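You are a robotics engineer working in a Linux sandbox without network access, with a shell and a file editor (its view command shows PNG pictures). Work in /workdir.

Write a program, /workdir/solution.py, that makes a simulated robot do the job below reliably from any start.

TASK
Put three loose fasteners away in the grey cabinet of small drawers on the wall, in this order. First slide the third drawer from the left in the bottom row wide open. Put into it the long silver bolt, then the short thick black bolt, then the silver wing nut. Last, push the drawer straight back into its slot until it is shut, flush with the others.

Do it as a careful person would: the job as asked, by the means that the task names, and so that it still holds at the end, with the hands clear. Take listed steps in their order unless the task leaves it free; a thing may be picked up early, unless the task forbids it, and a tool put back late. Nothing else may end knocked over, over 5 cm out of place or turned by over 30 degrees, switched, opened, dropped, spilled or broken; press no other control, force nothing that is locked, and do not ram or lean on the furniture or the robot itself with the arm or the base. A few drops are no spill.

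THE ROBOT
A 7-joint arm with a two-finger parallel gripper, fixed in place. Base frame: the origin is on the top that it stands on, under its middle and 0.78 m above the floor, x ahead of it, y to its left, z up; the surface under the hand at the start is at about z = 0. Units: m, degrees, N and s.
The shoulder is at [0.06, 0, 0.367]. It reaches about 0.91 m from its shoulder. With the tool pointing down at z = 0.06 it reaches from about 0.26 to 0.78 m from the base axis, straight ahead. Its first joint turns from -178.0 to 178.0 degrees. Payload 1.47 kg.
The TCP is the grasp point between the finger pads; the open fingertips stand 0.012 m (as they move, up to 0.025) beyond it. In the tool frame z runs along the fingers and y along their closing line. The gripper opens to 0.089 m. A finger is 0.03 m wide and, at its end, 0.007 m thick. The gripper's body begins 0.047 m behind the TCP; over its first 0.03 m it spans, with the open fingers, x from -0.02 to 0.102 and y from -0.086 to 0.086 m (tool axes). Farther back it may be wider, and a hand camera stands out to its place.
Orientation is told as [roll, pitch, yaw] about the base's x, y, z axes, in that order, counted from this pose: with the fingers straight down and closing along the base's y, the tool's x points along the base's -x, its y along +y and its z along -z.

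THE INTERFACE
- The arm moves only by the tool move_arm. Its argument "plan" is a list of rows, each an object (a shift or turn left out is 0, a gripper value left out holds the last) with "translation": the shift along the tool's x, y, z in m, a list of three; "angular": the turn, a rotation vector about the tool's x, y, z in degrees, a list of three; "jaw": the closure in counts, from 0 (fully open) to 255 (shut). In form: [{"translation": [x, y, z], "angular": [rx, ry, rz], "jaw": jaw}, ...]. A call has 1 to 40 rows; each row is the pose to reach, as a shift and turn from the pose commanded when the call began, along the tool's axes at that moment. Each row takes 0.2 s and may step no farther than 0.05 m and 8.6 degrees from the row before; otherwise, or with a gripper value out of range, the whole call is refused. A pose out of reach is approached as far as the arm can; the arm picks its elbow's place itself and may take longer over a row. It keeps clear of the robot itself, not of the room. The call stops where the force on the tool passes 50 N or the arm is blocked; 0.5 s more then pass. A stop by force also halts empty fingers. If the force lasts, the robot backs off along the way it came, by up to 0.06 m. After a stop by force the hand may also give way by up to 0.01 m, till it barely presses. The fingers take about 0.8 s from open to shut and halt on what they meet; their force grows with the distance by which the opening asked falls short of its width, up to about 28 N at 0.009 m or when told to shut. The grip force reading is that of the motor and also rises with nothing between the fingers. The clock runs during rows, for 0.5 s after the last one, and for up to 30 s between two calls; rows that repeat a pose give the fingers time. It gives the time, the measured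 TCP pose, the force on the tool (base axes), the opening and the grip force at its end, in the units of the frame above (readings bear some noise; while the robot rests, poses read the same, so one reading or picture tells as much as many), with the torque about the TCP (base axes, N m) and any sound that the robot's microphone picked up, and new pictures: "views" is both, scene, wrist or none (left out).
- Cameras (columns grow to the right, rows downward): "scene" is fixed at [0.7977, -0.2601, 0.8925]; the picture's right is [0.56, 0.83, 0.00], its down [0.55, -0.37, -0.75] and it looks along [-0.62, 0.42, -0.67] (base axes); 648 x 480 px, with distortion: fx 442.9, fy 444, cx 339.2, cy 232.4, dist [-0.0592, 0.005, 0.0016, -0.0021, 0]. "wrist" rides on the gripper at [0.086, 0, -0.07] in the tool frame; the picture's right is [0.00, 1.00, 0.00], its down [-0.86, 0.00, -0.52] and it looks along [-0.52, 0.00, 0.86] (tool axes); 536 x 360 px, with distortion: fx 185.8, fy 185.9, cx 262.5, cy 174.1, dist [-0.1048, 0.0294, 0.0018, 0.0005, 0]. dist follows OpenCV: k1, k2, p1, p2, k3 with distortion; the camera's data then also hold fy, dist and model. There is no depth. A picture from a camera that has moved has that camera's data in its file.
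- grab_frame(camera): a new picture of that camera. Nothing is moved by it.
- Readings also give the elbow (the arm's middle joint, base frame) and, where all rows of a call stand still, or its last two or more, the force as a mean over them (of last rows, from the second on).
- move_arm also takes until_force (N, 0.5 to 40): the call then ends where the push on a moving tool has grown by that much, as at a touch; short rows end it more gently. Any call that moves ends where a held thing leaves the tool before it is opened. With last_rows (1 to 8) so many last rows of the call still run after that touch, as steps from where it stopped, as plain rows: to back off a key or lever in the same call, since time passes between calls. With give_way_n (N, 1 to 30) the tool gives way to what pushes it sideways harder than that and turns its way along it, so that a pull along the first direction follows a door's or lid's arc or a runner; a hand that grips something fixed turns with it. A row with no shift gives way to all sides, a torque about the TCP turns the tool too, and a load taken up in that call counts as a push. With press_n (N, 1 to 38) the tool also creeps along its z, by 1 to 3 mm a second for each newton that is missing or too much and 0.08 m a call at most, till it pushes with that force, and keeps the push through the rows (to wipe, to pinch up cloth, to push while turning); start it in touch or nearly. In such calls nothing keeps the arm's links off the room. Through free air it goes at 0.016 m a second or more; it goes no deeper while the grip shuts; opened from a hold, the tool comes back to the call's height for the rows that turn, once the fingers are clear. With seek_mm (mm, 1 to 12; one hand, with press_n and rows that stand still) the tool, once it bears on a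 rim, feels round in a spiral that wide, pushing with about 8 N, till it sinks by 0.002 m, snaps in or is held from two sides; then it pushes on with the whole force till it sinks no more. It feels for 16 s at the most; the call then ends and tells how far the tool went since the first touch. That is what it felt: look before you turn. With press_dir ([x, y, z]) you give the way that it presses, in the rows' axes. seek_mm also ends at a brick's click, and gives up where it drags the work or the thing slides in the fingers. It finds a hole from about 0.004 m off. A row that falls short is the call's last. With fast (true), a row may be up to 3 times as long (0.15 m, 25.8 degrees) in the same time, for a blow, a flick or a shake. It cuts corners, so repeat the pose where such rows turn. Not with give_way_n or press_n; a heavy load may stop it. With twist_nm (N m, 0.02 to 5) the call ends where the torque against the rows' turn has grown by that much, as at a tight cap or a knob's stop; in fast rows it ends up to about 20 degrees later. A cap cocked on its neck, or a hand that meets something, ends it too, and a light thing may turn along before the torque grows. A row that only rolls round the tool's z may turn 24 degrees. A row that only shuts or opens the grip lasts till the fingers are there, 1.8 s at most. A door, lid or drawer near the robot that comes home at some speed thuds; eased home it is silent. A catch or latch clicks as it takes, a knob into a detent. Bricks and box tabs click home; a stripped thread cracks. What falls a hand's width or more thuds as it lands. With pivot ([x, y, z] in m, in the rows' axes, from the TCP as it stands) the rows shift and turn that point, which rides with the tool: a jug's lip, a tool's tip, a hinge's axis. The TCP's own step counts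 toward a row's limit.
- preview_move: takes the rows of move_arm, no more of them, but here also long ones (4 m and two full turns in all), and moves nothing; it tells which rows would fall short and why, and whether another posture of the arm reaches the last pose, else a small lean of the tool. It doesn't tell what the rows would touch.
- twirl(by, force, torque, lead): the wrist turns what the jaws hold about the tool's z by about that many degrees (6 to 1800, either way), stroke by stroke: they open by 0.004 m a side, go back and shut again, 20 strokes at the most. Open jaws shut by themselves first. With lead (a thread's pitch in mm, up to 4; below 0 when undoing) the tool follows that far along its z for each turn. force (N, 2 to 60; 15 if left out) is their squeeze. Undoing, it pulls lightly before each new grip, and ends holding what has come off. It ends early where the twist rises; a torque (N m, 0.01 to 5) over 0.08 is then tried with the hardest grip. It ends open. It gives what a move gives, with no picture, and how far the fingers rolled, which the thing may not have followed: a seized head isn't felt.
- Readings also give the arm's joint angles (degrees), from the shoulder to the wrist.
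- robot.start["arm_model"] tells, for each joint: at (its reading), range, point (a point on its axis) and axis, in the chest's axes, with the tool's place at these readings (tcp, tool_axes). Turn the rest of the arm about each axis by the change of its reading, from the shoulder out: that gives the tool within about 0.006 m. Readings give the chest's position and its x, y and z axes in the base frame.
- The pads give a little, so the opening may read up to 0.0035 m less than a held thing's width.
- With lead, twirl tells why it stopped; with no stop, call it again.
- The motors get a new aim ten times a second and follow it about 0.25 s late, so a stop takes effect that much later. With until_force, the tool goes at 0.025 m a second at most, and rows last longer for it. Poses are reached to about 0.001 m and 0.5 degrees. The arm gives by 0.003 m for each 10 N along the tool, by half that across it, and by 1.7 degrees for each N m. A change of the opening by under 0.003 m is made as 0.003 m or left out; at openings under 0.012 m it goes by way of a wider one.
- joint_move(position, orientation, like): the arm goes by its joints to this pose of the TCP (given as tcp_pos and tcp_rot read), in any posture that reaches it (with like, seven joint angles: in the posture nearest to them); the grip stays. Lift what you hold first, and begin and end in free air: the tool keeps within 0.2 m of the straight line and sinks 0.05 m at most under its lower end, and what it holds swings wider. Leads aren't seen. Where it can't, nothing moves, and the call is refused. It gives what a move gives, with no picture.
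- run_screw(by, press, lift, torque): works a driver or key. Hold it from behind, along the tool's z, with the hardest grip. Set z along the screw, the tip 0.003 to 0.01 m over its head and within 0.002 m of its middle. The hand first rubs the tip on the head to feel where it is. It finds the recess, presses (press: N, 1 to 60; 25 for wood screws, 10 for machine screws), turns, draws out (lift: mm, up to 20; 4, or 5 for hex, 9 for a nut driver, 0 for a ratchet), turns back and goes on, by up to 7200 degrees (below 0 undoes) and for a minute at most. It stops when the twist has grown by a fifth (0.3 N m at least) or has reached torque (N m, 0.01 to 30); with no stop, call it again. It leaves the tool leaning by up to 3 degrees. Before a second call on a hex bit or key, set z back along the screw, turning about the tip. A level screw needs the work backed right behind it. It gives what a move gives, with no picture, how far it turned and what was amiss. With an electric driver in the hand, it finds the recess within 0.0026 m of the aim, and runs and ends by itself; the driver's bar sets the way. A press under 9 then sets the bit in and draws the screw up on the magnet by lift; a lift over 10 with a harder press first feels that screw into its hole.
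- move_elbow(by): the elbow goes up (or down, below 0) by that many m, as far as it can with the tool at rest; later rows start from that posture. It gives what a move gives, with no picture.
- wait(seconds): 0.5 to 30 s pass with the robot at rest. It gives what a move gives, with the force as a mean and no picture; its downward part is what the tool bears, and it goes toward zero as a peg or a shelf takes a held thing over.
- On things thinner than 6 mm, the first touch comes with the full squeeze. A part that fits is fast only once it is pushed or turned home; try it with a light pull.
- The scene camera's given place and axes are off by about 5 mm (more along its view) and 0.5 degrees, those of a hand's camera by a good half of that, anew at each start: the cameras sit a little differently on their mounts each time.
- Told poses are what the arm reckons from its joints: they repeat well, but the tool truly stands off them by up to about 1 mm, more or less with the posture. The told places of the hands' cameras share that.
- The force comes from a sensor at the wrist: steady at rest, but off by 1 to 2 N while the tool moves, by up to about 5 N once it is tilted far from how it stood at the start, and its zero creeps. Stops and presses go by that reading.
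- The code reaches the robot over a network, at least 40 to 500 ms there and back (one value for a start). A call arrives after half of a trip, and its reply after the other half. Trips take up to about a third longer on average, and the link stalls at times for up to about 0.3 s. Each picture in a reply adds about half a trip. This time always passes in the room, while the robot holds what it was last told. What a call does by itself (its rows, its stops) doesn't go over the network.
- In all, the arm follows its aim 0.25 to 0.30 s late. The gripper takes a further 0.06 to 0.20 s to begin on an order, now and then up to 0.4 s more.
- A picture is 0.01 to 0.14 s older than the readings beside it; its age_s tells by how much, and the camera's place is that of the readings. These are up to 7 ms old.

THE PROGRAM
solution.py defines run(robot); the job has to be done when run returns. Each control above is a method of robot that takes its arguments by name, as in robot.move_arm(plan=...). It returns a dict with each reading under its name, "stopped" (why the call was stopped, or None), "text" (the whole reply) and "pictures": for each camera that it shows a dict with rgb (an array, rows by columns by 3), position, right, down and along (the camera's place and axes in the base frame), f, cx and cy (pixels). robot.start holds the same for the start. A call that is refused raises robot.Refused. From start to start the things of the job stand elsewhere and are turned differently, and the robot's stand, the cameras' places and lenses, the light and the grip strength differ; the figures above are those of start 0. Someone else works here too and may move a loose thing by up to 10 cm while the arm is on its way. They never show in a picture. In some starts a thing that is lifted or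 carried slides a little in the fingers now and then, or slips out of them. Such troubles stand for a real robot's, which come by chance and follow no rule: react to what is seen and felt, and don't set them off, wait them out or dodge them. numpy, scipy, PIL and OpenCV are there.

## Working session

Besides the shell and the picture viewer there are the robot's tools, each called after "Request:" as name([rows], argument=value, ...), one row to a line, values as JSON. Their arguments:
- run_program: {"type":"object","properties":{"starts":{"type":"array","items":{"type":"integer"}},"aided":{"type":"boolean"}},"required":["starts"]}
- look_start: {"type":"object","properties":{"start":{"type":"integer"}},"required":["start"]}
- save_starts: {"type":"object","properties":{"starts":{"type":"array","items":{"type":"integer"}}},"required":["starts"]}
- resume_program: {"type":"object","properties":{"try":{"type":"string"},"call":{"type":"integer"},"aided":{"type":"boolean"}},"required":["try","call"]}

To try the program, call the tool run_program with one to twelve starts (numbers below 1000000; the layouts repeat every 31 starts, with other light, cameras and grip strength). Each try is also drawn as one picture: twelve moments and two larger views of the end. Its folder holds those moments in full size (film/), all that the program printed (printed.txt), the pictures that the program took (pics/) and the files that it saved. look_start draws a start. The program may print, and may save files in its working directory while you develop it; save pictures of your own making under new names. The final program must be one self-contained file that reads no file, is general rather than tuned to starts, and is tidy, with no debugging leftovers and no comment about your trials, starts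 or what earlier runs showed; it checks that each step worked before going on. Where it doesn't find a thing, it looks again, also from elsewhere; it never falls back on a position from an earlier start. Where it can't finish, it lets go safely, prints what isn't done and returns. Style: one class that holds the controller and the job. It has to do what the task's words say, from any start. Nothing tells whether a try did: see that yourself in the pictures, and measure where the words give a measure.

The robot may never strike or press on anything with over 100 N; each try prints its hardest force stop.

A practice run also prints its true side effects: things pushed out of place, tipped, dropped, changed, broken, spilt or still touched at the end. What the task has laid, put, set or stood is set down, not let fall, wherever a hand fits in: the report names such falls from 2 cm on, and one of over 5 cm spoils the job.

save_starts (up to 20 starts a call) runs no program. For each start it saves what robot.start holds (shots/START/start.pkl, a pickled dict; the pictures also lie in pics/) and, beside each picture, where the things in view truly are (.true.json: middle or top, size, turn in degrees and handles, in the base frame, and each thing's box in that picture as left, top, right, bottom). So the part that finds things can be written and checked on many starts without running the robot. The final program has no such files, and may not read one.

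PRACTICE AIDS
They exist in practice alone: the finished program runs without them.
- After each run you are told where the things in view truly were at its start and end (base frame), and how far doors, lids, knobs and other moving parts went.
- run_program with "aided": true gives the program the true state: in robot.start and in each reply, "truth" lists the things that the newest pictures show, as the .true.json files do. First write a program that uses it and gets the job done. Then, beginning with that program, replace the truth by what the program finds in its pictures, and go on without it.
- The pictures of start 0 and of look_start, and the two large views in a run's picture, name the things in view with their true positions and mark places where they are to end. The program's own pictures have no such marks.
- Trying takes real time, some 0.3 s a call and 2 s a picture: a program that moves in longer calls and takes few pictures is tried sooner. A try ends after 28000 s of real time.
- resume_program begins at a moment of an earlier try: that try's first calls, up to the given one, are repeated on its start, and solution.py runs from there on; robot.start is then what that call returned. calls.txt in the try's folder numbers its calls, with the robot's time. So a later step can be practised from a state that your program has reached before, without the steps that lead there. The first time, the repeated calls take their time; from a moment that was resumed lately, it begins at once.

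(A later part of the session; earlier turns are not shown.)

Request:
resume_program(try="017_start75", call=37)

```text
start 75: the program ran to its end; ended at 77 s after 0 calls; force stops 0; side effects: none; picture: runs/020_start75/film.png
truly, at the start (base frame, m): bottom third small parts cabinet drawer middle [0.756, 0.094, 0.249], slid to 0.0 (shut 0.0, open 0.125); bolt middle [0.262, -0.235, 0.009], turned 131.0 degrees; black bolt middle [0.256, -0.302, 0.008], turned 177.0 degrees; wing nut middle [0.354, -0.458, 0.01], turned 142.0 degrees
truly, at the end (base frame, m): bottom third small parts cabinet drawer middle [0.668, 0.006, 0.249], slid to 0.1248 (shut 0.0, open 0.125); bolt middle [0.21, -0.228, 0.009], turned 130.0 degrees; bottom third small parts cabinet drawer inside top [0.669, 0.007, 0.232], turned -45.0 degrees; black bolt middle [0.256, -0.302, 0.008], turned 177.0 degrees; wing nut middle [0.354, -0.458, 0.01], turned 142.0 degrees; drill chip middle [0.334, -0.073, 0.002], turned -3.0 degrees; drill chip middle [0.318, -0.058, 0.002], turned -37.0 degrees; drill chip middle [0.306, -0.046, 0.002], turned 6.0 degrees; drill chip middle [0.346, -0.057, 0.002], turned -33.0 degrees; drill chip middle [0.333, -0.045, 0.002], turned -34.0 degrees; digital scale tare button middle [0.452, -0.156, 0.019], slid to -0.0 (shut 0.0, open 0.002); drill chip middle [0.321, -0.032, 0.002], turned 107.0 degrees; drill chip middle [0.345, -0.03, 0.002], turned -45.0 degrees; drill chip middle [0.333, -0.02, 0.002], turned 116.0 degrees; drill chip middle [0.344, -0.005, 0.002], turned 81.0 degrees; steel gear middle [0.527, -0.201, 0.009], turned -45.0 degrees
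truly, parts that move: bottom third small parts cabinet drawer slides from 0 (shut) to 125 (open) mm: 0 at the start, 0 to 124.8 on the way, 124.8 at the end; top second small parts cabinet drawer slides from 0 (shut) to 125 (open) mm: 0 at the start, 0 to 0 on the way, 0 at the end; top left small parts cabinet drawer slides from 0 (shut) to 125 (open) mm: 0 at the start, 0 to 0 on the way, 0 at the end; top third small parts cabinet drawer slides from 0 (shut) to 125 (open) mm: 0 at the start, 0 to 0 on the way, 0 at the end; second second small parts cabinet drawer slides from 0 (shut) to 125 (open) mm: 0 at the start, 0 to 0 on the way, 0 at the end; second left small parts cabinet drawer slides from 0 (shut) to 125 (open) mm: 0 at the start, 0 to 0 on the way, 0 at the end; second third small parts cabinet drawer slides from 0 (shut) to 125 (open) mm: 0 at the start, 0 to 0 on the way, 0 at the end; top right small parts cabinet drawer slides from 0 (shut) to 125 (open) mm: 0 at the start, 0 to 0 on the way, 0 at the end
{'tcp_pos': [0.2604, -0.2326, 0.0326], 'width': 0.0355, 'gripper_force': 0.0, 'stopped': "stopped in row 9: the force on the tool changed by as much as was asked; the commanded pose now lies on the row's line, as far along as the tool got"}
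```

Request:
resume_program(try="017_start82", call=42)

```text
start 82: the program ran to its end; ended at 81 s after 0 calls; force stops 0; side effects: none; picture: runs/021_start82/film.png
truly, at the start (base frame, m): bottom third small parts cabinet drawer middle [0.368, 0.601, 0.249], slid to 0.0 (shut 0.0, open 0.125); bolt middle [0.391, 0.039, 0.009], turned -7.0 degrees; black bolt middle [0.484, -0.06, 0.008], turned 164.0 degrees; wing nut middle [0.751, -0.011, 0.01], turned -24.0 degrees; top left small parts cabinet drawer middle [0.174, 0.601, 0.468], slid to 0.0 (shut 0.0, open 0.125); top second small parts cabinet drawer middle [0.271, 0.601, 0.468], slid to 0.0 (shut 0.0, open 0.125); second left small parts cabinet drawer middle [0.174, 0.601, 0.395], slid to 0.0 (shut 0.0, open 0.125); second second small parts cabinet drawer middle [0.271, 0.601, 0.395], slid to 0.0 (shut 0.0, open 0.125); top third small parts cabinet drawer middle [0.368, 0.601, 0.468], slid to 0.0 (shut 0.0, open 0.125); drill lever middle [0.045, 0.336, 0.263], turned to -0.0 degrees (shut 0.0, open 72.0); third left small parts cabinet drawer middle [0.174, 0.601, 0.322], slid to 0.0 (shut 0.0, open 0.125); second third small parts cabinet drawer middle [0.368, 0.601, 0.395], slid to 0.0 (shut 0.0, open 0.125); third second small parts cabinet drawer middle [0.271, 0.601, 0.322], slid to 0.0 (shut 0.0, open 0.125); top right small parts cabinet drawer middle [0.465, 0.601, 0.468], slid to 0.0 (shut 0.0, open 0.125); third third small parts cabinet drawer middle [0.368, 0.601, 0.322], slid to 0.0 (shut 0.0, open 0.125); bottom left small parts cabinet drawer middle [0.174, 0.601, 0.249], slid to 0.0 (shut 0.0, open 0.125)
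truly, at the end (base frame, m): bottom third small parts cabinet drawer middle [0.368, 0.476, 0.249], slid to 0.1248 (shut 0.0, open 0.125); bolt middle [0.341, 0.027, 0.009], turned -4.0 degrees; bottom third small parts cabinet drawer inside top [0.368, 0.478, 0.232], turned 0.0 degrees; black bolt middle [0.484, -0.06, 0.008], turned 164.0 degrees; wing nut middle [0.751, -0.011, 0.01], turned -24.0 degrees; digital scale tare button middle [0.33, 0.209, 0.019], slid to -0.0 (shut 0.0, open 0.002); steel gear middle [0.415, 0.23, 0.009], turned 0.0 degrees; job card middle [0.535, 0.205, 0.001], turned -6.0 degrees; brass pulley middle [0.415, 0.3, 0.011], turned 0.0 degrees; digital scale middle [0.275, 0.295, 0.009], turned 0.0 degrees; inspection stamp middle [0.49, 0.32, 0.031], turned 23.0 degrees; ink pad middle [0.585, 0.325, 0.008], turned 0.0 degrees; aluminium blank middle [0.125, 0.295, 0.006], turned 14.0 degrees; measuring jug middle [0.712, 0.221, 0.065], turned -50.0 degrees; hand file middle [0.014, 0.238, 0.011], turned -176.0 degrees; ultrasonic bath timer knob middle [0.544, 0.396, 0.032], turned to 0.0 degrees (shut 0.0, open 270.0)
truly, parts that move: bottom third small parts cabinet drawer slides from 0 (shut) to 125 (open) mm: 0 at the start, 0 to 124.8 on the way, 124.8 at the end; top left small parts cabinet drawer slides from 0 (shut) to 125 (open) mm: 0 at the start, 0 to 0 on the way, 0 at the end; top second small parts cabinet drawer slides from 0 (shut) to 125 (open) mm: 0 at the start, 0 to 0 on the way, 0 at the end; second left small parts cabinet drawer slides from 0 (shut) to 125 (open) mm: 0 at the start, 0 to 0 on the way, 0 at the end; second second small parts cabinet drawer slides from 0 (shut) to 125 (open) mm: 0 at the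 start, 0 to 0 on the way, 0 at the end; top third small parts cabinet drawer slides from 0 (shut) to 125 (open) mm: 0 at the start, 0 to 0 on the way, 0 at the end; drill lever turns from 0 (shut) to 72 (open) degrees: -0 at the start, -0 to -0 on the way, -0 at the end; third left small parts cabinet drawer slides from 0 (shut) to 125 (open) mm: 0 at the start, 0 to 0 on the way, 0 at the end
{'tcp_pos': [0.3892, 0.04, 0.0263], 'width': 0.0, 'gripper_force': 23.0, 'stopped': None}
```

```bash
cd /workdir && cp core.py solution.py && cmp solution.py runs/017_start62/solution.py && echo restored
```

```text
restored
```

```bash
cd /workdir && sed -n '1,54p' solution.py && echo ... && sed -n '/def approach/,/def carry/p;/def put_back/,$p' solution.py && grep -nE "open\(|import |print\(" solution.py
```

```text
"""Put a long bolt, a black bolt and a wing nut away in a drawer of the wall cabinet.

Poses are kept in the cabinet frame once the cabinet is found: the origin lies on the bench
under the front of the shut drawer, x runs to the right, y into the wall and z up (m, rad).
"""
from collections import namedtuple
from contextlib import suppress
from functools import partial
from itertools import islice, product

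import cv2
import numpy as np
from scipy.ndimage import uniform_filter1d
from scipy.spatial.transform import Rotation, Slerp

# The hand and the robot's stand (base frame).
FINGERS_DOWN = np.diag([-1.0, 1.0, -1.0])
FULL_OPENING = 0.0888
TIP = 0.025
FINGER_ROWS = 26
SHOULDER = np.array([0.06, 0.0, 0.0])
PLATE = np.array([[-0.135, -0.135, 0.1], [0.14, -0.135, 0.1], [0.14, 0.205, 0.1], [-0.135, 0.205, 0.1]])
HAND_BOXES = np.array([[[-0.016, -0.056, -0.075], [0.016, 0.056, -0.02]],
                       [[-0.032, -0.04, -0.2], [0.032, 0.04, -0.047]],
                       [[-0.057, -0.02, -0.13], [0.108, 0.02, -0.06]]])
TILTS = (0, 4, 8, 12, 17, 23, 30)
SKEWS = (0, 15, -15, 30, -30, 45, -45)

# The cabinet: four by four drawers, each with a flat tab.
COLUMN, ROW, LOWEST_SHELF = 0.097, 0.073, 0.219
TARGET_COLUMN = 2
TAB_HEIGHT, TAB_WIDTH, TAB_TOUCH = 0.264, 0.056, -0.047
TRAVEL, DRAWER_FLOOR = 0.125, 0.232

# The bench and its clear front strip (x, y from and to), and places from which they are seen.
BENCH = np.array([[-0.35, -0.64], [0.48, -0.21]])
CLEAR_STRIP = np.array([[-0.35, -0.64], [0.48, -0.35]])
SURVEYS = ((0.08, -0.49, 0.25), (0.26, -0.47, 0.2), (-0.08, -0.47, 0.2))
OVERVIEWS = ((-0.06, -0.32, 0.25), (0.14, -0.32, 0.25), (0.08, -0.49, 0.25))
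LYING = 0.008

# rods: from, to, radius and corners along the fastener's heading (mm); reach: how far its middle
# may lie from its most striking part (mm); opening and shifts: how wide and where along it the
# fingers come down; span: the widest grip that is still good; spot: y and lean of the hand
# where it is set down in the drawer.
FASTENERS = {
    'long bolt': dict(rods=((-29, -22, 8, 6), (-22, 29, 4.3, 10)), reach=30, opening=0.036,
                      shifts=(0.005, -0.004, 0.014, 0.022), span=0.016, spot=(-0.046, 16)),
    'black bolt': dict(rods=((-16, 0, 9.5, 6), (0, 16, 5.7, 10)), reach=18, opening=0.044,
                       shifts=(0, -0.012, 0.01), span=0.037, spot=(-0.097, 2)),
    'wing nut': dict(reach=18, opening=0.036, shifts=(0, -0.01, 0.01), span=0.026, spot=(-0.075, 8)),
}
WING = ((5, 2), (5, 8), (12, 18), (17, 19), (19, 15), (17, 10))

...
    def approach(self, name):
        """Find a fastener, hover over it and look again. Gives the grasp to take it, or None."""
        in_the_clear = self.search(name, SURVEYS, CLEAR_STRIP)
        seen = in_the_clear or self.search_changes(name) or self.search(name, OVERVIEWS, BENCH, least=0.66)
        if seen is None:
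            self.require(self.doubtful, 'the %s was not found' % name)
            self.doubtful = []
            return None
        for looks in range(5):
            for grasp in islice(self.grasps(name, seen), 60):
                hover = self.hover(grasp)
                if hover is None:
                    continue
                if looks and self.close_to(*hover):
                    if self.in_reach(grasp):
                        return grasp
                elif self.swing(*hover):
                    break
            else:
                return None
            place = seen.place
            seen = self.look_closely(name, place) if in_the_clear else seen
            if seen is None:
                self.doubtful.append(place)
                return None
        return None

    def descend(self, grasp, opening=None):
        """Feel down along a grasp. False if something is met well before it."""
        self.move(self.short_of(grasp, 0.11), opening=opening)
        if not self.touch(self.short_of(grasp, 0.025), step=0.005, force=5):
            self.touch(self.short_of(grasp, TIP - 0.007 - grasp.pos[2]), step=0.003)
        return self.pos[2] < grasp.pos[2] + 0.007

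    def lift(self, grasp):
        clear = self.short_of(grasp, max(0.09, self.pos[2] + 0.01 - grasp.pos[2]))
        return self.move(clear, self.hover(grasp), step=0.025)

    def pick(self, name, grasp):
        """Come down around a fastener, shut the fingers and lift. False if it isn't held then."""
        if self.descend(grasp, grasp.opening):
            self.shift(z=max(0, 1.2 * grasp.opening ** 2 - 0.01 * abs(grasp.rot[2, 1])))
            self.grip(0)
            if not (self.holding and self.width < FASTENERS[name]['span']):
                self.grip(grasp.opening)
        if not self.holding:
            self.doubtful.append(grasp.pos)
            self.failed.append(grasp)
        return self.lift(grasp) and self.holding

    def carry(self, pos, rot):
    def put_back(self, grasp):
        """Lay the held thing down again where it was taken."""
        self.carry(*self.hover(grasp))
        self.descend(grasp)
        self.grip(self.width + 0.012)
        self.lift(grasp)

    def put_away(self, name):
        """Take a fastener to the drawer, anew after each mishap, till it is seen inside."""
        self.doubtful, self.failed = [], []
        for _ in range(14):
            grasp = self.grasp = self.approach(name)
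            if grasp is None:
                continue
            if self.pick(name, grasp) and self.carry(*self.over_drawer()):
                for y, tilt in (FASTENERS[name]['spot'], (-0.075, 8)):
                    if self.holding:
                        self.set_down(y, tilt)
                if self.holding:
                    self.move(self.over_drawer())
                elif self.drawer_gain() > 60:
                    self.loose.remove(name)
                    return
            if self.holding:
                self.put_back(grasp)
        raise RuntimeError('the %s could not be put away' % name)

    # ---------------------------------------------------------------- the job

    def prepare(self):
        """Find and open the drawer, and note how it and the bench look before anything is moved."""
        self.find_cabinet()
        self.face_drawer()
        self.open_drawer()
        self.require(self.swing(*self.over_drawer()), 'the drawer is out of reach')
        self.drawer_gain()
        self.overviews = dict(self.survey(OVERVIEWS))

    def let_go(self):
        """Lay down or release what the hand still holds, and draw the hand back."""
        if self.holding and self.grasp:
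            self.put_back(self.grasp)
        elif self.holding:
            self.grip(self.width + 0.02)
        self.move((self.pos - 0.04 * self.rot[:, 2], self.rot))

    def run(self):
        steps = [('open the drawer', self.prepare),
                 *(('put away the ' + name, partial(self.put_away, name)) for name in FASTENERS),
                 ('shut the drawer', self.shut_drawer)]
        for done, (_, step) in enumerate(steps):
            try:
                step()
            except (RuntimeError, self.robot.Refused) as trouble:
                print('Stopped: %s. Not done: %s.' % (trouble, ', '.join(label for label, _ in steps[done:])))
                with suppress(self.robot.Refused):
                    self.let_go()
                return


def run(robot):
    Job(robot).run()
6:from collections import namedtuple
7:from contextlib import suppress
8:from functools import partial
9:from itertools import islice, product
11:import cv2
12:import numpy as np
13:from scipy.ndimage import uniform_filter1d
14:from scipy.spatial.transform import Rotation, Slerp
736:                print('Stopped: %s. Not done: %s.' % (trouble, ', '.join(label for label, _ in steps[done:])))
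```

Request:
run_program(starts=[80,86,87,88,89,90,91,92,97,109])

```text
start 80: the program ran to its end; ended at 272 s after 121 calls; force stops 0; side effects: none; picture: runs/022_start80/film.png
truly, at the start (base frame, m): bottom third small parts cabinet drawer middle [0.615, 0.165, 0.249], slid to 0.0 (shut 0.0, open 0.125); bolt middle [0.021, -0.197, 0.009], turned 148.0 degrees; bottom third small parts cabinet drawer inside top [0.616, 0.166, 0.232], turned -45.0 degrees; black bolt middle [0.266, -0.418, 0.008], turned 8.0 degrees; wing nut middle [0.328, -0.418, 0.01], turned 118.0 degrees
truly, at the end (base frame, m): bottom third small parts cabinet drawer middle [0.615, 0.165, 0.249], slid to 0.0 (shut 0.0, open 0.125); bottom third small parts cabinet drawer inside top [0.616, 0.166, 0.232], turned -45.0 degrees; black bolt middle [0.586, 0.136, 0.24], turned 46.0 degrees; wing nut middle [0.61, 0.16, 0.241], turned 46.0 degrees; second third small parts cabinet drawer middle [0.615, 0.165, 0.395], slid to 0.0 (shut 0.0, open 0.125); third third small parts cabinet drawer middle [0.615, 0.165, 0.322], slid to 0.0 (shut 0.0, open 0.125); bath lid middle [0.638, -0.012, 0.196], turned -45.0 degrees; second right small parts cabinet drawer middle [0.683, 0.096, 0.395], slid to 0.0 (shut 0.0, open 0.125); second second small parts cabinet drawer middle [0.546, 0.233, 0.395], slid to 0.0 (shut 0.0, open 0.125); third right small parts cabinet drawer middle [0.683, 0.096, 0.322], slid to 0.0 (shut 0.0, open 0.125); third second small parts cabinet drawer middle [0.546, 0.233, 0.322], slid to 0.0 (shut 0.0, open 0.125); top third small parts cabinet drawer middle [0.615, 0.165, 0.468], slid to 0.0 (shut 0.0, open 0.125); top right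 small parts cabinet drawer middle [0.683, 0.096, 0.468], slid to 0.0 (shut 0.0, open 0.125); top second small parts cabinet drawer middle [0.546, 0.233, 0.468], slid to 0.0 (shut 0.0, open 0.125); bottom right small parts cabinet drawer middle [0.683, 0.096, 0.249], slid to 0.0 (shut 0.0, open 0.125); bottom second small parts cabinet drawer middle [0.546, 0.233, 0.249], slid to 0.0 (shut 0.0, open 0.125)
truly, parts that move: bottom third small parts cabinet drawer slides from 0 (shut) to 125 (open) mm: 0 at the start, 0 to 124.8 on the way, 0 at the end; top third small parts cabinet drawer slides from 0 (shut) to 125 (open) mm: 0 at the start, 0 to 0 on the way, 0 at the end; top second small parts cabinet drawer slides from 0 (shut) to 125 (open) mm: 0 at the start, 0 to 0 on the way, 0 at the end; top right small parts cabinet drawer slides from 0 (shut) to 125 (open) mm: 0 at the start, 0 to 0 on the way, 0 at the end; second third small parts cabinet drawer slides from 0 (shut) to 125 (open) mm: 0 at the start, 0 to 0 on the way, 0 at the end; second second small parts cabinet drawer slides from 0 (shut) to 125 (open) mm: 0 at the start, 0 to 0 on the way, 0 at the end; top left small parts cabinet drawer slides from 0 (shut) to 125 (open) mm: 0 at the start, 0 to 0 on the way, 0 at the end; second right small parts cabinet drawer slides from 0 (shut) to 125 (open) mm: 0 at the start, 0 to 0 on the way, 0 at the end

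start 86: the program ran to its end; ended at 204 s after 96 calls; force stops 0; side effects: none; picture: runs/022_start86/film.png
truly, at the start (base frame, m): bottom third small parts cabinet drawer middle [0.601, -0.369, 0.249], slid to 0.0 (shut 0.0, open 0.125); bolt middle [0.033, -0.204, 0.009], turned 59.0 degrees; bottom third small parts cabinet drawer inside top [0.602, -0.369, 0.232], turned -90.0 degrees; black bolt middle [0.064, -0.315, 0.008], turned -4.0 degrees; wing nut middle [0.014, -0.443, 0.01], turned -35.0 degrees
truly, at the end (base frame, m): bottom third small parts cabinet drawer middle [0.601, -0.369, 0.249], slid to 0.0 (shut 0.0, open 0.125); bolt middle [0.625, -0.372, 0.24], turned 1.0 degrees; bottom third small parts cabinet drawer inside top [0.602, -0.369, 0.232], turned -90.0 degrees; black bolt middle [0.569, -0.371, 0.24], turned -2.0 degrees; wing nut middle [0.583, -0.346, 0.237], turned 41.0 degrees; second third small parts cabinet drawer middle [0.601, -0.369, 0.395], slid to 0.0 (shut 0.0, open 0.125); third third small parts cabinet drawer middle [0.601, -0.369, 0.322], slid to 0.0 (shut 0.0, open 0.125); bath lid middle [0.492, -0.51, 0.196], turned -90.0 degrees; second right small parts cabinet drawer middle [0.601, -0.466, 0.395], slid to 0.0 (shut 0.0, open 0.125); third right small parts cabinet drawer middle [0.601, -0.466, 0.322], slid to 0.0 (shut 0.0, open 0.125); second second small parts cabinet drawer middle [0.601, -0.272, 0.395], slid to 0.0 (shut 0.0, open 0.125); third second small parts cabinet drawer middle [0.601, -0.272, 0.322], slid to 0.0 (shut 0.0, open 0.125); top third small parts cabinet drawer middle [0.601, -0.369, 0.468], slid to 0.0 (shut 0.0, open 0.125); top right small parts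 cabinet drawer middle [0.601, -0.466, 0.468], slid to 0.0 (shut 0.0, open 0.125); bottom right small parts cabinet drawer middle [0.601, -0.466, 0.249], slid to 0.0 (shut 0.0, open 0.125); top second small parts cabinet drawer middle [0.601, -0.272, 0.468], slid to 0.0 (shut 0.0, open 0.125)
truly, parts that move: bottom third small parts cabinet drawer slides from 0 (shut) to 125 (open) mm: 0 at the start, 0 to 124.8 on the way, 0 at the end; top second small parts cabinet drawer slides from 0 (shut) to 125 (open) mm: 0 at the start, 0 to 0 on the way, 0 at the end; top left small parts cabinet drawer slides from 0 (shut) to 125 (open) mm: 0 at the start, 0 to 0 on the way, 0 at the end; top third small parts cabinet drawer slides from 0 (shut) to 125 (open) mm: 0 at the start, 0 to 0 on the way, 0 at the end; second second small parts cabinet drawer slides from 0 (shut) to 125 (open) mm: 0 at the start, 0 to 0 on the way, 0 at the end; second left small parts cabinet drawer slides from 0 (shut) to 125 (open) mm: 0 at the start, 0 to 0 on the way, 0 at the end; second third small parts cabinet drawer slides from 0 (shut) to 125 (open) mm: 0 at the start, 0 to 0 on the way, 0 at the end; top right small parts cabinet drawer slides from 0 (shut) to 125 (open) mm: 0 at the start, 0 to 0 on the way, 0 at the end

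start 87: the program ran to its end; ended at 261 s after 109 calls; force stops 0; side effects: none; picture: runs/022_start87/film.png
truly, at the start (base frame, m): bottom third small parts cabinet drawer middle [0.615, 0.165, 0.249], slid to 0.0 (shut 0.0, open 0.125); bolt middle [0.218, -0.246, 0.009], turned 140.0 degrees; bottom third small parts cabinet drawer inside top [0.616, 0.166, 0.232], turned -45.0 degrees; black bolt middle [0.172, -0.163, 0.008], turned -144.0 degrees; wing nut middle [0.324, -0.437, 0.01], turned -46.0 degrees; top third small parts cabinet drawer middle [0.615, 0.165, 0.468], slid to 0.0 (shut 0.0, open 0.125); top second small parts cabinet drawer middle [0.546, 0.233, 0.468], slid to 0.0 (shut 0.0, open 0.125); top right small parts cabinet drawer middle [0.683, 0.096, 0.468], slid to 0.0 (shut 0.0, open 0.125); second third small parts cabinet drawer middle [0.615, 0.165, 0.395], slid to 0.0 (shut 0.0, open 0.125); second second small parts cabinet drawer middle [0.546, 0.233, 0.395], slid to 0.0 (shut 0.0, open 0.125); top left small parts cabinet drawer middle [0.477, 0.302, 0.468], slid to 0.0 (shut 0.0, open 0.125); second right small parts cabinet drawer middle [0.683, 0.096, 0.395], slid to 0.0 (shut 0.0, open 0.125); second left small parts cabinet drawer middle [0.477, 0.302, 0.395], slid to 0.0 (shut 0.0, open 0.125); third third small parts cabinet drawer middle [0.615, 0.165, 0.322], slid to 0.0 (shut 0.0, open 0.125); third second small parts cabinet drawer middle [0.546, 0.233, 0.322], slid to 0.0 (shut 0.0, open 0.125); third right small parts cabinet drawer middle [0.683, 0.096, 0.322], slid to 0.0 (shut 0.0, open 0.125)
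truly, at the end (base frame, m): bottom third small parts cabinet drawer middle [0.615, 0.165, 0.249], slid to 0.0 (shut 0.0, open 0.125); bottom third small parts cabinet drawer inside top [0.616, 0.166, 0.232], turned -45.0 degrees; black bolt middle [0.58, 0.139, 0.24], turned -137.0 degrees; wing nut middle [0.61, 0.161, 0.241], turned 41.0 degrees; second third small parts cabinet drawer middle [0.615, 0.165, 0.395], slid to 0.0 (shut 0.0, open 0.125); third third small parts cabinet drawer middle [0.615, 0.165, 0.322], slid to 0.0 (shut 0.0, open 0.125); bath lid middle [0.638, -0.012, 0.196], turned -45.0 degrees; second right small parts cabinet drawer middle [0.683, 0.096, 0.395], slid to 0.0 (shut 0.0, open 0.125); third right small parts cabinet drawer middle [0.683, 0.096, 0.322], slid to 0.0 (shut 0.0, open 0.125); second second small parts cabinet drawer middle [0.546, 0.233, 0.395], slid to 0.0 (shut 0.0, open 0.125); third second small parts cabinet drawer middle [0.546, 0.233, 0.322], slid to 0.0 (shut 0.0, open 0.125); top third small parts cabinet drawer middle [0.615, 0.165, 0.468], slid to 0.0 (shut 0.0, open 0.125); top right small parts cabinet drawer middle [0.683, 0.096, 0.468], slid to 0.0 (shut 0.0, open 0.125); top second small parts cabinet drawer middle [0.546, 0.233, 0.468], slid to 0.0 (shut 0.0, open 0.125); bottom right small parts cabinet drawer middle [0.683, 0.096, 0.249], slid to 0.0 (shut 0.0, open 0.125); bottom second small parts cabinet drawer middle [0.546, 0.233, 0.249], slid to 0.0 (shut 0.0, open 0.125)
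truly, parts that move: bottom third small parts cabinet drawer slides from 0 (shut) to 125 (open) mm: 0 at the start, 0 to 124.8 on the way, 0 at the end; top third small parts cabinet drawer slides from 0 (shut) to 125 (open) mm: 0 at the start, 0 to 0 on the way, 0 at the end; top second small parts cabinet drawer slides from 0 (shut) to 125 (open) mm: 0 at the start, 0 to 0 on the way, 0 at the end; top right small parts cabinet drawer slides from 0 (shut) to 125 (open) mm: 0 at the start, 0 to 0 on the way, 0 at the end; second third small parts cabinet drawer slides from 0 (shut) to 125 (open) mm: 0 at the start, 0 to 0 on the way, 0 at the end; second second small parts cabinet drawer slides from 0 (shut) to 125 (open) mm: 0 at the start, 0 to 0 on the way, 0 at the end; top left small parts cabinet drawer slides from 0 (shut) to 125 (open) mm: 0 at the start, 0 to 0 on the way, 0 at the end; second right small parts cabinet drawer slides from 0 (shut) to 125 (open) mm: 0 at the start, 0 to 0 on the way, 0 at the end

start 88: the program ran to its end; ended at 269 s after 112 calls; force stops 0; side effects: none; picture: runs/022_start88/film.png
truly, at the start (base frame, m): bottom third small parts cabinet drawer middle [0.685, 0.094, 0.249], slid to 0.0 (shut 0.0, open 0.125); bolt middle [0.282, -0.264, 0.009], turned -19.0 degrees; black bolt middle [0.494, -0.374, 0.008], turned -151.0 degrees; wing nut middle [0.529, -0.482, 0.01], turned -94.0 degrees
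truly, at the end (base frame, m): bottom third small parts cabinet drawer middle [0.685, 0.094, 0.249], slid to 0.0 (shut 0.0, open 0.125); bottom third small parts cabinet drawer inside top [0.687, 0.095, 0.232], turned -45.0 degrees; black bolt middle [0.663, 0.073, 0.24], turned -135.0 degrees; second third small parts cabinet drawer middle [0.685, 0.094, 0.395], slid to 0.0 (shut 0.0, open 0.125); third third small parts cabinet drawer middle [0.685, 0.094, 0.322], slid to 0.0 (shut 0.0, open 0.125); bath lid middle [0.709, -0.083, 0.196], turned -45.0 degrees; second second small parts cabinet drawer middle [0.617, 0.162, 0.395], slid to 0.0 (shut 0.0, open 0.125); third second small parts cabinet drawer middle [0.617, 0.162, 0.322], slid to 0.0 (shut 0.0, open 0.125); second right small parts cabinet drawer middle [0.754, 0.025, 0.395], slid to 0.0 (shut 0.0, open 0.125); third right small parts cabinet drawer middle [0.754, 0.025, 0.322], slid to 0.0 (shut 0.0, open 0.125); top third small parts cabinet drawer middle [0.685, 0.094, 0.468], slid to 0.0 (shut 0.0, open 0.125); top second small parts cabinet drawer middle [0.617, 0.162, 0.468], slid to 0.0 (shut 0.0, open 0.125); top right small parts cabinet drawer middle [0.754, 0.025, 0.468], slid to 0.0 (shut 0.0, open 0.125); bottom second small parts cabinet drawer middle [0.617, 0.162, 0.249], slid to 0.0 (shut 0.0, open 0.125); bottom right small parts cabinet drawer middle [0.754, 0.025, 0.249], slid to 0.0 (shut 0.0, open 0.125); second left small parts cabinet drawer middle [0.548, 0.231, 0.395], slid to 0.0 (shut 0.0, open 0.125)
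truly, parts that move: bottom third small parts cabinet drawer slides from 0 (shut) to 125 (open) mm: 0 at the start, 0 to 124.7 on the way, 0 at the end; top second small parts cabinet drawer slides from 0 (shut) to 125 (open) mm: 0 at the start, 0 to 0 on the way, 0 at the end; top third small parts cabinet drawer slides from 0 (shut) to 125 (open) mm: 0 at the start, 0 to 0 on the way, 0 at the end; top left small parts cabinet drawer slides from 0 (shut) to 125 (open) mm: 0 at the start, 0 to 0 on the way, 0 at the end; second second small parts cabinet drawer slides from 0 (shut) to 125 (open) mm: 0 at the start, 0 to 0 on the way, 0 at the end; second third small parts cabinet drawer slides from 0 (shut) to 125 (open) mm: 0 at the start, 0 to 0 on the way, 0 at the end; top right small parts cabinet drawer slides from 0 (shut) to 125 (open) mm: 0 at the start, 0 to 0 on the way, 0 at the end; second left small parts cabinet drawer slides from 0 (shut) to 125 (open) mm: 0 at the start, 0 to 0 on the way, 0 at the end

start 89: the program ran to its end; ended at 192 s after 95 calls; force stops 0; side effects: none; picture: runs/022_start89/film.png
truly, at the start (base frame, m): bottom third small parts cabinet drawer middle [0.518, 0.551, 0.249], slid to 0.0 (shut 0.0, open 0.125); bolt middle [0.529, 0.069, 0.009], turned -64.0 degrees; bottom third small parts cabinet drawer inside top [0.518, 0.552, 0.232], turned 0.0 degrees; black bolt middle [0.595, 0.059, 0.008], turned -89.0 degrees; wing nut middle [0.606, -0.055, 0.01], turned -75.0 degrees; drill lever middle [0.195, 0.286, 0.263], turned to -0.0 degrees (shut 0.0, open 72.0)
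truly, at the end (base frame, m): bottom third small parts cabinet drawer middle [0.518, 0.551, 0.249], slid to 0.0 (shut 0.0, open 0.125); bottom third small parts cabinet drawer inside top [0.518, 0.552, 0.232], turned 0.0 degrees; black bolt middle [0.517, 0.523, 0.24], turned -90.0 degrees; wing nut middle [0.537, 0.544, 0.237], turned -111.0 degrees; second third small parts cabinet drawer middle [0.518, 0.551, 0.395], slid to 0.0 (shut 0.0, open 0.125); third third small parts cabinet drawer middle [0.518, 0.551, 0.322], slid to 0.0 (shut 0.0, open 0.125); bath lid middle [0.66, 0.442, 0.196], turned 0.0 degrees; second right small parts cabinet drawer middle [0.615, 0.551, 0.395], slid to 0.0 (shut 0.0, open 0.125); third right small parts cabinet drawer middle [0.615, 0.551, 0.322], slid to 0.0 (shut 0.0, open 0.125); second second small parts cabinet drawer middle [0.421, 0.551, 0.395], slid to 0.0 (shut 0.0, open 0.125); third second small parts cabinet drawer middle [0.421, 0.551, 0.322], slid to 0.0 (shut 0.0, open 0.125); top third small parts cabinet drawer middle [0.518, 0.551, 0.468], slid to 0.0 (shut 0.0, open 0.125); top right small parts cabinet drawer middle [0.615, 0.551, 0.468], slid to 0.0 (shut 0.0, open 0.125); top second small parts cabinet drawer middle [0.421, 0.551, 0.468], slid to 0.0 (shut 0.0, open 0.125); bottom right small parts cabinet drawer middle [0.615, 0.551, 0.249], slid to 0.0 (shut 0.0, open 0.125); bottom second small parts cabinet drawer middle [0.421, 0.551, 0.249], slid to 0.0 (shut 0.0, open 0.125)
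truly, parts that move: bottom third small parts cabinet drawer slides from 0 (shut) to 125 (open) mm: 0 at the start, 0 to 124.8 on the way, 0 at the end; drill lever turns from 0 (shut) to 72 (open) degrees: -0 at the start, -0 to -0 on the way, -0 at the end; top second small parts cabinet drawer slides from 0 (shut) to 125 (open) mm: 0 at the start, 0 to 0 on the way, 0 at the end; top left small parts cabinet drawer slides from 0 (shut) to 125 (open) mm: 0 at the start, 0 to 0 on the way, 0 at the end; top third small parts cabinet drawer slides from 0 (shut) to 125 (open) mm: 0 at the start, 0 to 0 on the way, 0 at the end; second second small parts cabinet drawer slides from 0 (shut) to 125 (open) mm: 0 at the start, 0 to 0 on the way, 0 at the end; second left small parts cabinet drawer slides from 0 (shut) to 125 (open) mm: 0 at the start, 0 to 0 on the way, 0 at the end; second third small parts cabinet drawer slides from 0 (shut) to 125 (open) mm: 0 at the start, 0 to 0 on the way, 0 at the end

start 90: the program ran to its end; ended at 25 s after 7 calls; force stops 1, the hardest at 50 N; side effects: none; picture: runs/022_start90/film.png
truly, at the start (base frame, m): bottom third small parts cabinet drawer middle [0.721, 0.059, 0.249], slid to 0.0 (shut 0.0, open 0.125); bolt middle [0.236, -0.278, 0.009], turned -114.0 degrees; bottom third small parts cabinet drawer inside top [0.722, 0.06, 0.232], turned -45.0 degrees; black bolt middle [0.506, -0.503, 0.008], turned -170.0 degrees; wing nut middle [0.388, -0.247, 0.01], turned 83.0 degrees
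truly, at the end (base frame, m): bottom third small parts cabinet drawer middle [0.721, 0.059, 0.249], slid to 0.0 (shut 0.0, open 0.125); bolt middle [0.236, -0.278, 0.009], turned -114.0 degrees; bottom third small parts cabinet drawer inside top [0.722, 0.06, 0.232], turned -45.0 degrees; black bolt middle [0.506, -0.503, 0.008], turned -170.0 degrees; wing nut middle [0.388, -0.247, 0.01], turned 83.0 degrees; top left small parts cabinet drawer middle [0.584, 0.196, 0.468], slid to 0.0 (shut 0.0, open 0.125); second left small parts cabinet drawer middle [0.584, 0.196, 0.395], slid to 0.0 (shut 0.0, open 0.125); top second small parts cabinet drawer middle [0.652, 0.127, 0.468], slid to 0.0 (shut 0.0, open 0.125); third left small parts cabinet drawer middle [0.584, 0.196, 0.322], slid to 0.0 (shut 0.0, open 0.125); second second small parts cabinet drawer middle [0.652, 0.127, 0.395], slid to 0.0 (shut 0.0, open 0.125); third second small parts cabinet drawer middle [0.652, 0.127, 0.322], slid to 0.0 (shut 0.0, open 0.125); bottom left small parts cabinet drawer middle [0.584, 0.196, 0.249], slid to 0.0 (shut 0.0, open 0.125); top third small parts cabinet drawer middle [0.721, 0.059, 0.468], slid to 0.0 (shut 0.0, open 0.125); drill lever middle [0.305, 0.099, 0.263], turned to -0.0 degrees (shut 0.0, open 72.0); second third small parts cabinet drawer middle [0.721, 0.059, 0.395], slid to 0.0 (shut 0.0, open 0.125); bottom second small parts cabinet drawer middle [0.652, 0.127, 0.249], slid to 0.0 (shut 0.0, open 0.125)
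truly, parts that move: bottom third small parts cabinet drawer slides from 0 (shut) to 125 (open) mm: 0 at the start, 0 to 0 on the way, 0 at the end; top left small parts cabinet drawer slides from 0 (shut) to 125 (open) mm: 0 at the start, 0 to 0 on the way, 0 at the end; second left small parts cabinet drawer slides from 0 (shut) to 125 (open) mm: 0 at the start, 0 to 0 on the way, 0 at the end; top second small parts cabinet drawer slides from 0 (shut) to 125 (open) mm: 0 at the start, 0 to 0 on the way, 0 at the end; third left small parts cabinet drawer slides from 0 (shut) to 125 (open) mm: 0 at the start, 0 to 0 on the way, 0 at the end; second second small parts cabinet drawer slides from 0 (shut) to 125 (open) mm: 0 at the start, 0 to 0 on the way, 0 at the end; drill lever turns from 0 (shut) to 72 (open) degrees: -0 at the start, -0 to -0 on the way, -0 at the end; bottom left small parts cabinet drawer slides from 0 (shut) to 125 (open) mm: 0 at the start, 0 to 0 on the way, 0 at the end
Stopped: the cabinet is out of reach. Not done: open the drawer, put away the long bolt, put away the black bolt, put away the wing nut, shut the drawer.

start 91: the program ran to its end; ended at 210 s after 96 calls; force stops 0; side effects: none; picture: runs/022_start91/film.png
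truly, at the start (base frame, m): bottom third small parts cabinet drawer middle [0.685, 0.165, 0.249], slid to 0.0 (shut 0.0, open 0.125); bolt middle [0.192, -0.275, 0.009], turned 25.0 degrees; black bolt middle [0.427, -0.401, 0.008], turned 123.0 degrees; wing nut middle [0.337, -0.433, 0.01], turned 73.0 degrees
truly, at the end (base frame, m): bottom third small parts cabinet drawer middle [0.685, 0.165, 0.249], slid to 0.0 (shut 0.0, open 0.125); bottom third small parts cabinet drawer inside top [0.687, 0.166, 0.232], turned -45.0 degrees; black bolt middle [0.665, 0.147, 0.24], turned 45.0 degrees; second third small parts cabinet drawer middle [0.685, 0.165, 0.395], slid to 0.0 (shut 0.0, open 0.125); third third small parts cabinet drawer middle [0.685, 0.165, 0.322], slid to 0.0 (shut 0.0, open 0.125); bath lid middle [0.709, -0.012, 0.196], turned -45.0 degrees; second second small parts cabinet drawer middle [0.617, 0.233, 0.395], slid to 0.0 (shut 0.0, open 0.125); second right small parts cabinet drawer middle [0.754, 0.096, 0.395], slid to 0.0 (shut 0.0, open 0.125); third second small parts cabinet drawer middle [0.617, 0.233, 0.322], slid to 0.0 (shut 0.0, open 0.125); third right small parts cabinet drawer middle [0.754, 0.096, 0.322], slid to 0.0 (shut 0.0, open 0.125); top third small parts cabinet drawer middle [0.685, 0.165, 0.468], slid to 0.0 (shut 0.0, open 0.125); top second small parts cabinet drawer middle [0.617, 0.233, 0.468], slid to 0.0 (shut 0.0, open 0.125); top right small parts cabinet drawer middle [0.754, 0.096, 0.468], slid to 0.0 (shut 0.0, open 0.125); bottom second small parts cabinet drawer middle [0.617, 0.233, 0.249], slid to 0.0 (shut 0.0, open 0.125); bottom right small parts cabinet drawer middle [0.754, 0.096, 0.249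], slid to 0.0 (shut 0.0, open 0.125); second left small parts cabinet drawer middle [0.548, 0.302, 0.395], slid to 0.0 (shut 0.0, open 0.125)
truly, parts that move: bottom third small parts cabinet drawer slides from 0 (shut) to 125 (open) mm: 0 at the start, 0 to 124.8 on the way, 0 at the end; top second small parts cabinet drawer slides from 0 (shut) to 125 (open) mm: 0 at the start, 0 to 0 on the way, 0 at the end; top third small parts cabinet drawer slides from 0 (shut) to 125 (open) mm: 0 at the start, 0 to 0 on the way, 0 at the end; top left small parts cabinet drawer slides from 0 (shut) to 125 (open) mm: 0 at the start, 0 to 0 on the way, 0 at the end; second second small parts cabinet drawer slides from 0 (shut) to 125 (open) mm: 0 at the start, 0 to 0 on the way, 0 at the end; top right small parts cabinet drawer slides from 0 (shut) to 125 (open) mm: 0 at the start, 0 to 0 on the way, 0 at the end; second third small parts cabinet drawer slides from 0 (shut) to 125 (open) mm: 0 at the start, 0 to 0 on the way, 0 at the end; second left small parts cabinet drawer slides from 0 (shut) to 125 (open) mm: 0 at the start, 0 to 0 on the way, 0 at the end

start 92: the program ran to its end; ended at 230 s after 99 calls; force stops 0; side effects: none; picture: runs/022_start92/film.png
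truly, at the start (base frame, m): bottom third small parts cabinet drawer middle [0.468, 0.551, 0.249], slid to 0.0 (shut 0.0, open 0.125); bolt middle [0.288, -0.058, 0.009], turned 111.0 degrees; black bolt middle [0.801, -0.042, 0.008], turned 5.0 degrees; wing nut middle [0.65, -0.044, 0.01], turned 117.0 degrees; drill lever middle [0.145, 0.286, 0.263], turned to -0.0 degrees (shut 0.0, open 72.0); top left small parts cabinet drawer middle [0.274, 0.551, 0.468], slid to 0.0 (shut 0.0, open 0.125); top second small parts cabinet drawer middle [0.371, 0.551, 0.468], slid to 0.0 (shut 0.0, open 0.125)
truly, at the end (base frame, m): bottom third small parts cabinet drawer middle [0.468, 0.551, 0.249], slid to 0.0 (shut 0.0, open 0.125); bottom third small parts cabinet drawer inside top [0.468, 0.552, 0.232], turned 0.0 degrees; black bolt middle [0.468, 0.524, 0.24], turned -90.0 degrees; second third small parts cabinet drawer middle [0.468, 0.551, 0.395], slid to 0.0 (shut 0.0, open 0.125); third third small parts cabinet drawer middle [0.468, 0.551, 0.322], slid to 0.0 (shut 0.0, open 0.125); bath lid middle [0.61, 0.442, 0.196], turned 0.0 degrees; second right small parts cabinet drawer middle [0.566, 0.551, 0.395], slid to 0.0 (shut 0.0, open 0.125); second second small parts cabinet drawer middle [0.371, 0.551, 0.395], slid to 0.0 (shut 0.0, open 0.125); third right small parts cabinet drawer middle [0.566, 0.551, 0.322], slid to 0.0 (shut 0.0, open 0.125); third second small parts cabinet drawer middle [0.371, 0.551, 0.322], slid to 0.0 (shut 0.0, open 0.125); top third small parts cabinet drawer middle [0.468, 0.551, 0.468], slid to 0.0 (shut 0.0, open 0.125); top right small parts cabinet drawer middle [0.566, 0.551, 0.468], slid to 0.0 (shut 0.0, open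 0.125); top second small parts cabinet drawer middle [0.371, 0.551, 0.468], slid to 0.0 (shut 0.0, open 0.125); bottom right small parts cabinet drawer middle [0.566, 0.551, 0.249], slid to 0.0 (shut 0.0, open 0.125); bottom second small parts cabinet drawer middle [0.371, 0.551, 0.249], slid to 0.0 (shut 0.0, open 0.125); second left small parts cabinet drawer middle [0.274, 0.551, 0.395], slid to 0.0 (shut 0.0, open 0.125)
truly, parts that move: bottom third small parts cabinet drawer slides from 0 (shut) to 125 (open) mm: 0 at the start, 0 to 124.8 on the way, 0 at the end; drill lever turns from 0 (shut) to 72 (open) degrees: -0 at the start, -0 to -0 on the way, -0 at the end; top left small parts cabinet drawer slides from 0 (shut) to 125 (open) mm: 0 at the start, 0 to 0 on the way, 0 at the end; top second small parts cabinet drawer slides from 0 (shut) to 125 (open) mm: 0 at the start, 0 to 0 on the way, 0 at the end; top third small parts cabinet drawer slides from 0 (shut) to 125 (open) mm: 0 at the start, 0 to 0 on the way, 0 at the end; second second small parts cabinet drawer slides from 0 (shut) to 125 (open) mm: 0 at the start, 0 to 0 on the way, 0 at the end; second left small parts cabinet drawer slides from 0 (shut) to 125 (open) mm: 0 at the start, 0 to 0 on the way, 0 at the end; second third small parts cabinet drawer slides from 0 (shut) to 125 (open) mm: 0 at the start, 0 to 0 on the way, 0 at the end

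start 97: the program ran to its end; ended at 203 s after 96 calls; force stops 0; side effects: none; picture: runs/022_start97/film.png
truly, at the start (base frame, m): bottom third small parts cabinet drawer middle [0.756, 0.094, 0.249], slid to 0.0 (shut 0.0, open 0.125); bolt middle [0.32, -0.375, 0.009], turned -20.0 degrees; black bolt middle [0.512, -0.528, 0.008], turned -7.0 degrees; wing nut middle [0.537, -0.384, 0.01], turned -39.0 degrees; drill lever middle [0.34, 0.135, 0.263], turned to -0.0 degrees (shut 0.0, open 72.0); top left small parts cabinet drawer middle [0.619, 0.231, 0.468], slid to 0.0 (shut 0.0, open 0.125); top second small parts cabinet drawer middle [0.688, 0.162, 0.468], slid to 0.0 (shut 0.0, open 0.125); second left small parts cabinet drawer middle [0.619, 0.231, 0.395], slid to 0.0 (shut 0.0, open 0.125); second second small parts cabinet drawer middle [0.688, 0.162, 0.395], slid to 0.0 (shut 0.0, open 0.125); top third small parts cabinet drawer middle [0.756, 0.094, 0.468], slid to 0.0 (shut 0.0, open 0.125); third left small parts cabinet drawer middle [0.619, 0.231, 0.322], slid to 0.0 (shut 0.0, open 0.125); drill switch middle [0.31, 0.169, 0.192], turned to 0.0 degrees (shut 0.0, open 24.0); third second small parts cabinet drawer middle [0.688, 0.162, 0.322], slid to 0.0 (shut 0.0, open 0.125); second third small parts cabinet drawer middle [0.756, 0.094, 0.395], slid to 0.0 (shut 0.0, open 0.125); bottom left small parts cabinet drawer middle [0.619, 0.231, 0.249], slid to 0.0 (shut 0.0, open 0.125); third third small parts cabinet drawer middle [0.756, 0.094, 0.322], slid to 0.0 (shut 0.0, open 0.125)
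truly, at the end (base frame, m): bottom third small parts cabinet drawer middle [0.756, 0.094, 0.249], slid to 0.0 (shut 0.0, open 0.125); black bolt middle [0.732, 0.069, 0.24], turned 47.0 degrees; wing nut middle [0.73, 0.102, 0.237], turned -101.0 degrees; second third small parts cabinet drawer middle [0.756, 0.094, 0.395], slid to 0.0 (shut 0.0, open 0.125); third third small parts cabinet drawer middle [0.756, 0.094, 0.322], slid to 0.0 (shut 0.0, open 0.125); bath lid middle [0.779, -0.083, 0.196], turned -45.0 degrees; second right small parts cabinet drawer middle [0.825, 0.025, 0.395], slid to 0.0 (shut 0.0, open 0.125); third right small parts cabinet drawer middle [0.825, 0.025, 0.322], slid to 0.0 (shut 0.0, open 0.125); second second small parts cabinet drawer middle [0.688, 0.162, 0.395], slid to 0.0 (shut 0.0, open 0.125); third second small parts cabinet drawer middle [0.688, 0.162, 0.322], slid to 0.0 (shut 0.0, open 0.125); top third small parts cabinet drawer middle [0.756, 0.094, 0.468], slid to 0.0 (shut 0.0, open 0.125); top right small parts cabinet drawer middle [0.825, 0.025, 0.468], slid to 0.0 (shut 0.0, open 0.125); top second small parts cabinet drawer middle [0.688, 0.162, 0.468], slid to 0.0 (shut 0.0, open 0.125); bottom right small parts cabinet drawer middle [0.825, 0.025, 0.249], slid to 0.0 (shut 0.0, open 0.125); bottom second small parts cabinet drawer middle [0.688, 0.162, 0.249], slid to 0.0 (shut 0.0, open 0.125); second left small parts cabinet drawer middle [0.619, 0.231, 0.395], slid to 0.0 (shut 0.0, open 0.125)
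truly, parts that move: bottom third small parts cabinet drawer slides from 0 (shut) to 125 (open) mm: 0 at the start, 0 to 124.8 on the way, 0 at the end; drill lever turns from 0 (shut) to 72 (open) degrees: -0 at the start, -0 to -0 on the way, -0 at the end; top left small parts cabinet drawer slides from 0 (shut) to 125 (open) mm: 0 at the start, 0 to 0 on the way, 0 at the end; top second small parts cabinet drawer slides from 0 (shut) to 125 (open) mm: 0 at the start, 0 to 0 on the way, 0 at the end; second left small parts cabinet drawer slides from 0 (shut) to 125 (open) mm: 0 at the start, 0 to 0 on the way, 0 at the end; second second small parts cabinet drawer slides from 0 (shut) to 125 (open) mm: 0 at the start, 0 to 0 on the way, 0 at the end; top third small parts cabinet drawer slides from 0 (shut) to 125 (open) mm: 0 at the start, 0 to 0 on the way, 0 at the end; third left small parts cabinet drawer slides from 0 (shut) to 125 (open) mm: 0 at the start, 0 to 0 on the way, 0 at the end

start 109: the program ran to its end; ended at 231 s after 99 calls; force stops 0; side effects: none; picture: runs/022_start109/film.png
truly, at the start (base frame, m): bottom third small parts cabinet drawer middle [0.756, 0.094, 0.249], slid to 0.0 (shut 0.0, open 0.125); bolt middle [0.381, -0.476, 0.009], turned -101.0 degrees; bottom third small parts cabinet drawer inside top [0.757, 0.095, 0.232], turned -45.0 degrees; black bolt middle [0.235, -0.336, 0.008], turned 112.0 degrees; wing nut middle [0.431, -0.234, 0.01], turned -12.0 degrees; drill lever middle [0.34, 0.135, 0.263], turned to -0.0 degrees (shut 0.0, open 72.0)
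truly, at the end (base frame, m): bottom third small parts cabinet drawer middle [0.756, 0.094, 0.249], slid to 0.0 (shut 0.0, open 0.125); bottom third small parts cabinet drawer inside top [0.757, 0.095, 0.232], turned -45.0 degrees; black bolt middle [0.727, 0.064, 0.24], turned 43.0 degrees; wing nut middle [0.766, 0.072, 0.237], turned 18.0 degrees; second third small parts cabinet drawer middle [0.756, 0.094, 0.395], slid to 0.0 (shut 0.0, open 0.125); third third small parts cabinet drawer middle [0.756, 0.094, 0.322], slid to 0.0 (shut 0.0, open 0.125); bath lid middle [0.779, -0.083, 0.196], turned -45.0 degrees; second right small parts cabinet drawer middle [0.825, 0.025, 0.395], slid to 0.0 (shut 0.0, open 0.125); third right small parts cabinet drawer middle [0.825, 0.025, 0.322], slid to 0.0 (shut 0.0, open 0.125); second second small parts cabinet drawer middle [0.688, 0.162, 0.395], slid to 0.0 (shut 0.0, open 0.125); third second small parts cabinet drawer middle [0.688, 0.162, 0.322], slid to 0.0 (shut 0.0, open 0.125); top third small parts cabinet drawer middle [0.756, 0.094, 0.468], slid to 0.0 (shut 0.0, open 0.125); top right small parts cabinet drawer middle [0.825, 0.025, 0.468], slid to 0.0 (shut 0.0, open 0.125); bottom right small parts cabinet drawer middle [0.825, 0.025, 0.249], slid to 0.0 (shut 0.0, open 0.125); top second small parts cabinet drawer middle [0.688, 0.162, 0.468], slid to 0.0 (shut 0.0, open 0.125); bottom second small parts cabinet drawer middle [0.688, 0.162, 0.249], slid to 0.0 (shut 0.0, open 0.125)
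truly, parts that move: bottom third small parts cabinet drawer slides from 0 (shut) to 125 (open) mm: 0 at the start, 0 to 124.7 on the way, 0 at the end; drill lever turns from 0 (shut) to 72 (open) degrees: -0 at the start, -0 to -0 on the way, -0 at the end; top second small parts cabinet drawer slides from 0 (shut) to 125 (open) mm: 0 at the start, 0 to 0 on the way, 0 at the end; top left small parts cabinet drawer slides from 0 (shut) to 125 (open) mm: 0 at the start, 0 to 0 on the way, 0 at the end; top third small parts cabinet drawer slides from 0 (shut) to 125 (open) mm: 0 at the start, 0 to 0 on the way, 0 at the end; second second small parts cabinet drawer slides from 0 (shut) to 125 (open) mm: 0 at the start, 0 to 0 on the way, 0 at the end; second left small parts cabinet drawer slides from 0 (shut) to 125 (open) mm: 0 at the start, 0 to 0 on the way, 0 at the end; second third small parts cabinet drawer slides from 0 (shut) to 125 (open) mm: 0 at the start, 0 to 0 on the way, 0 at the end
```

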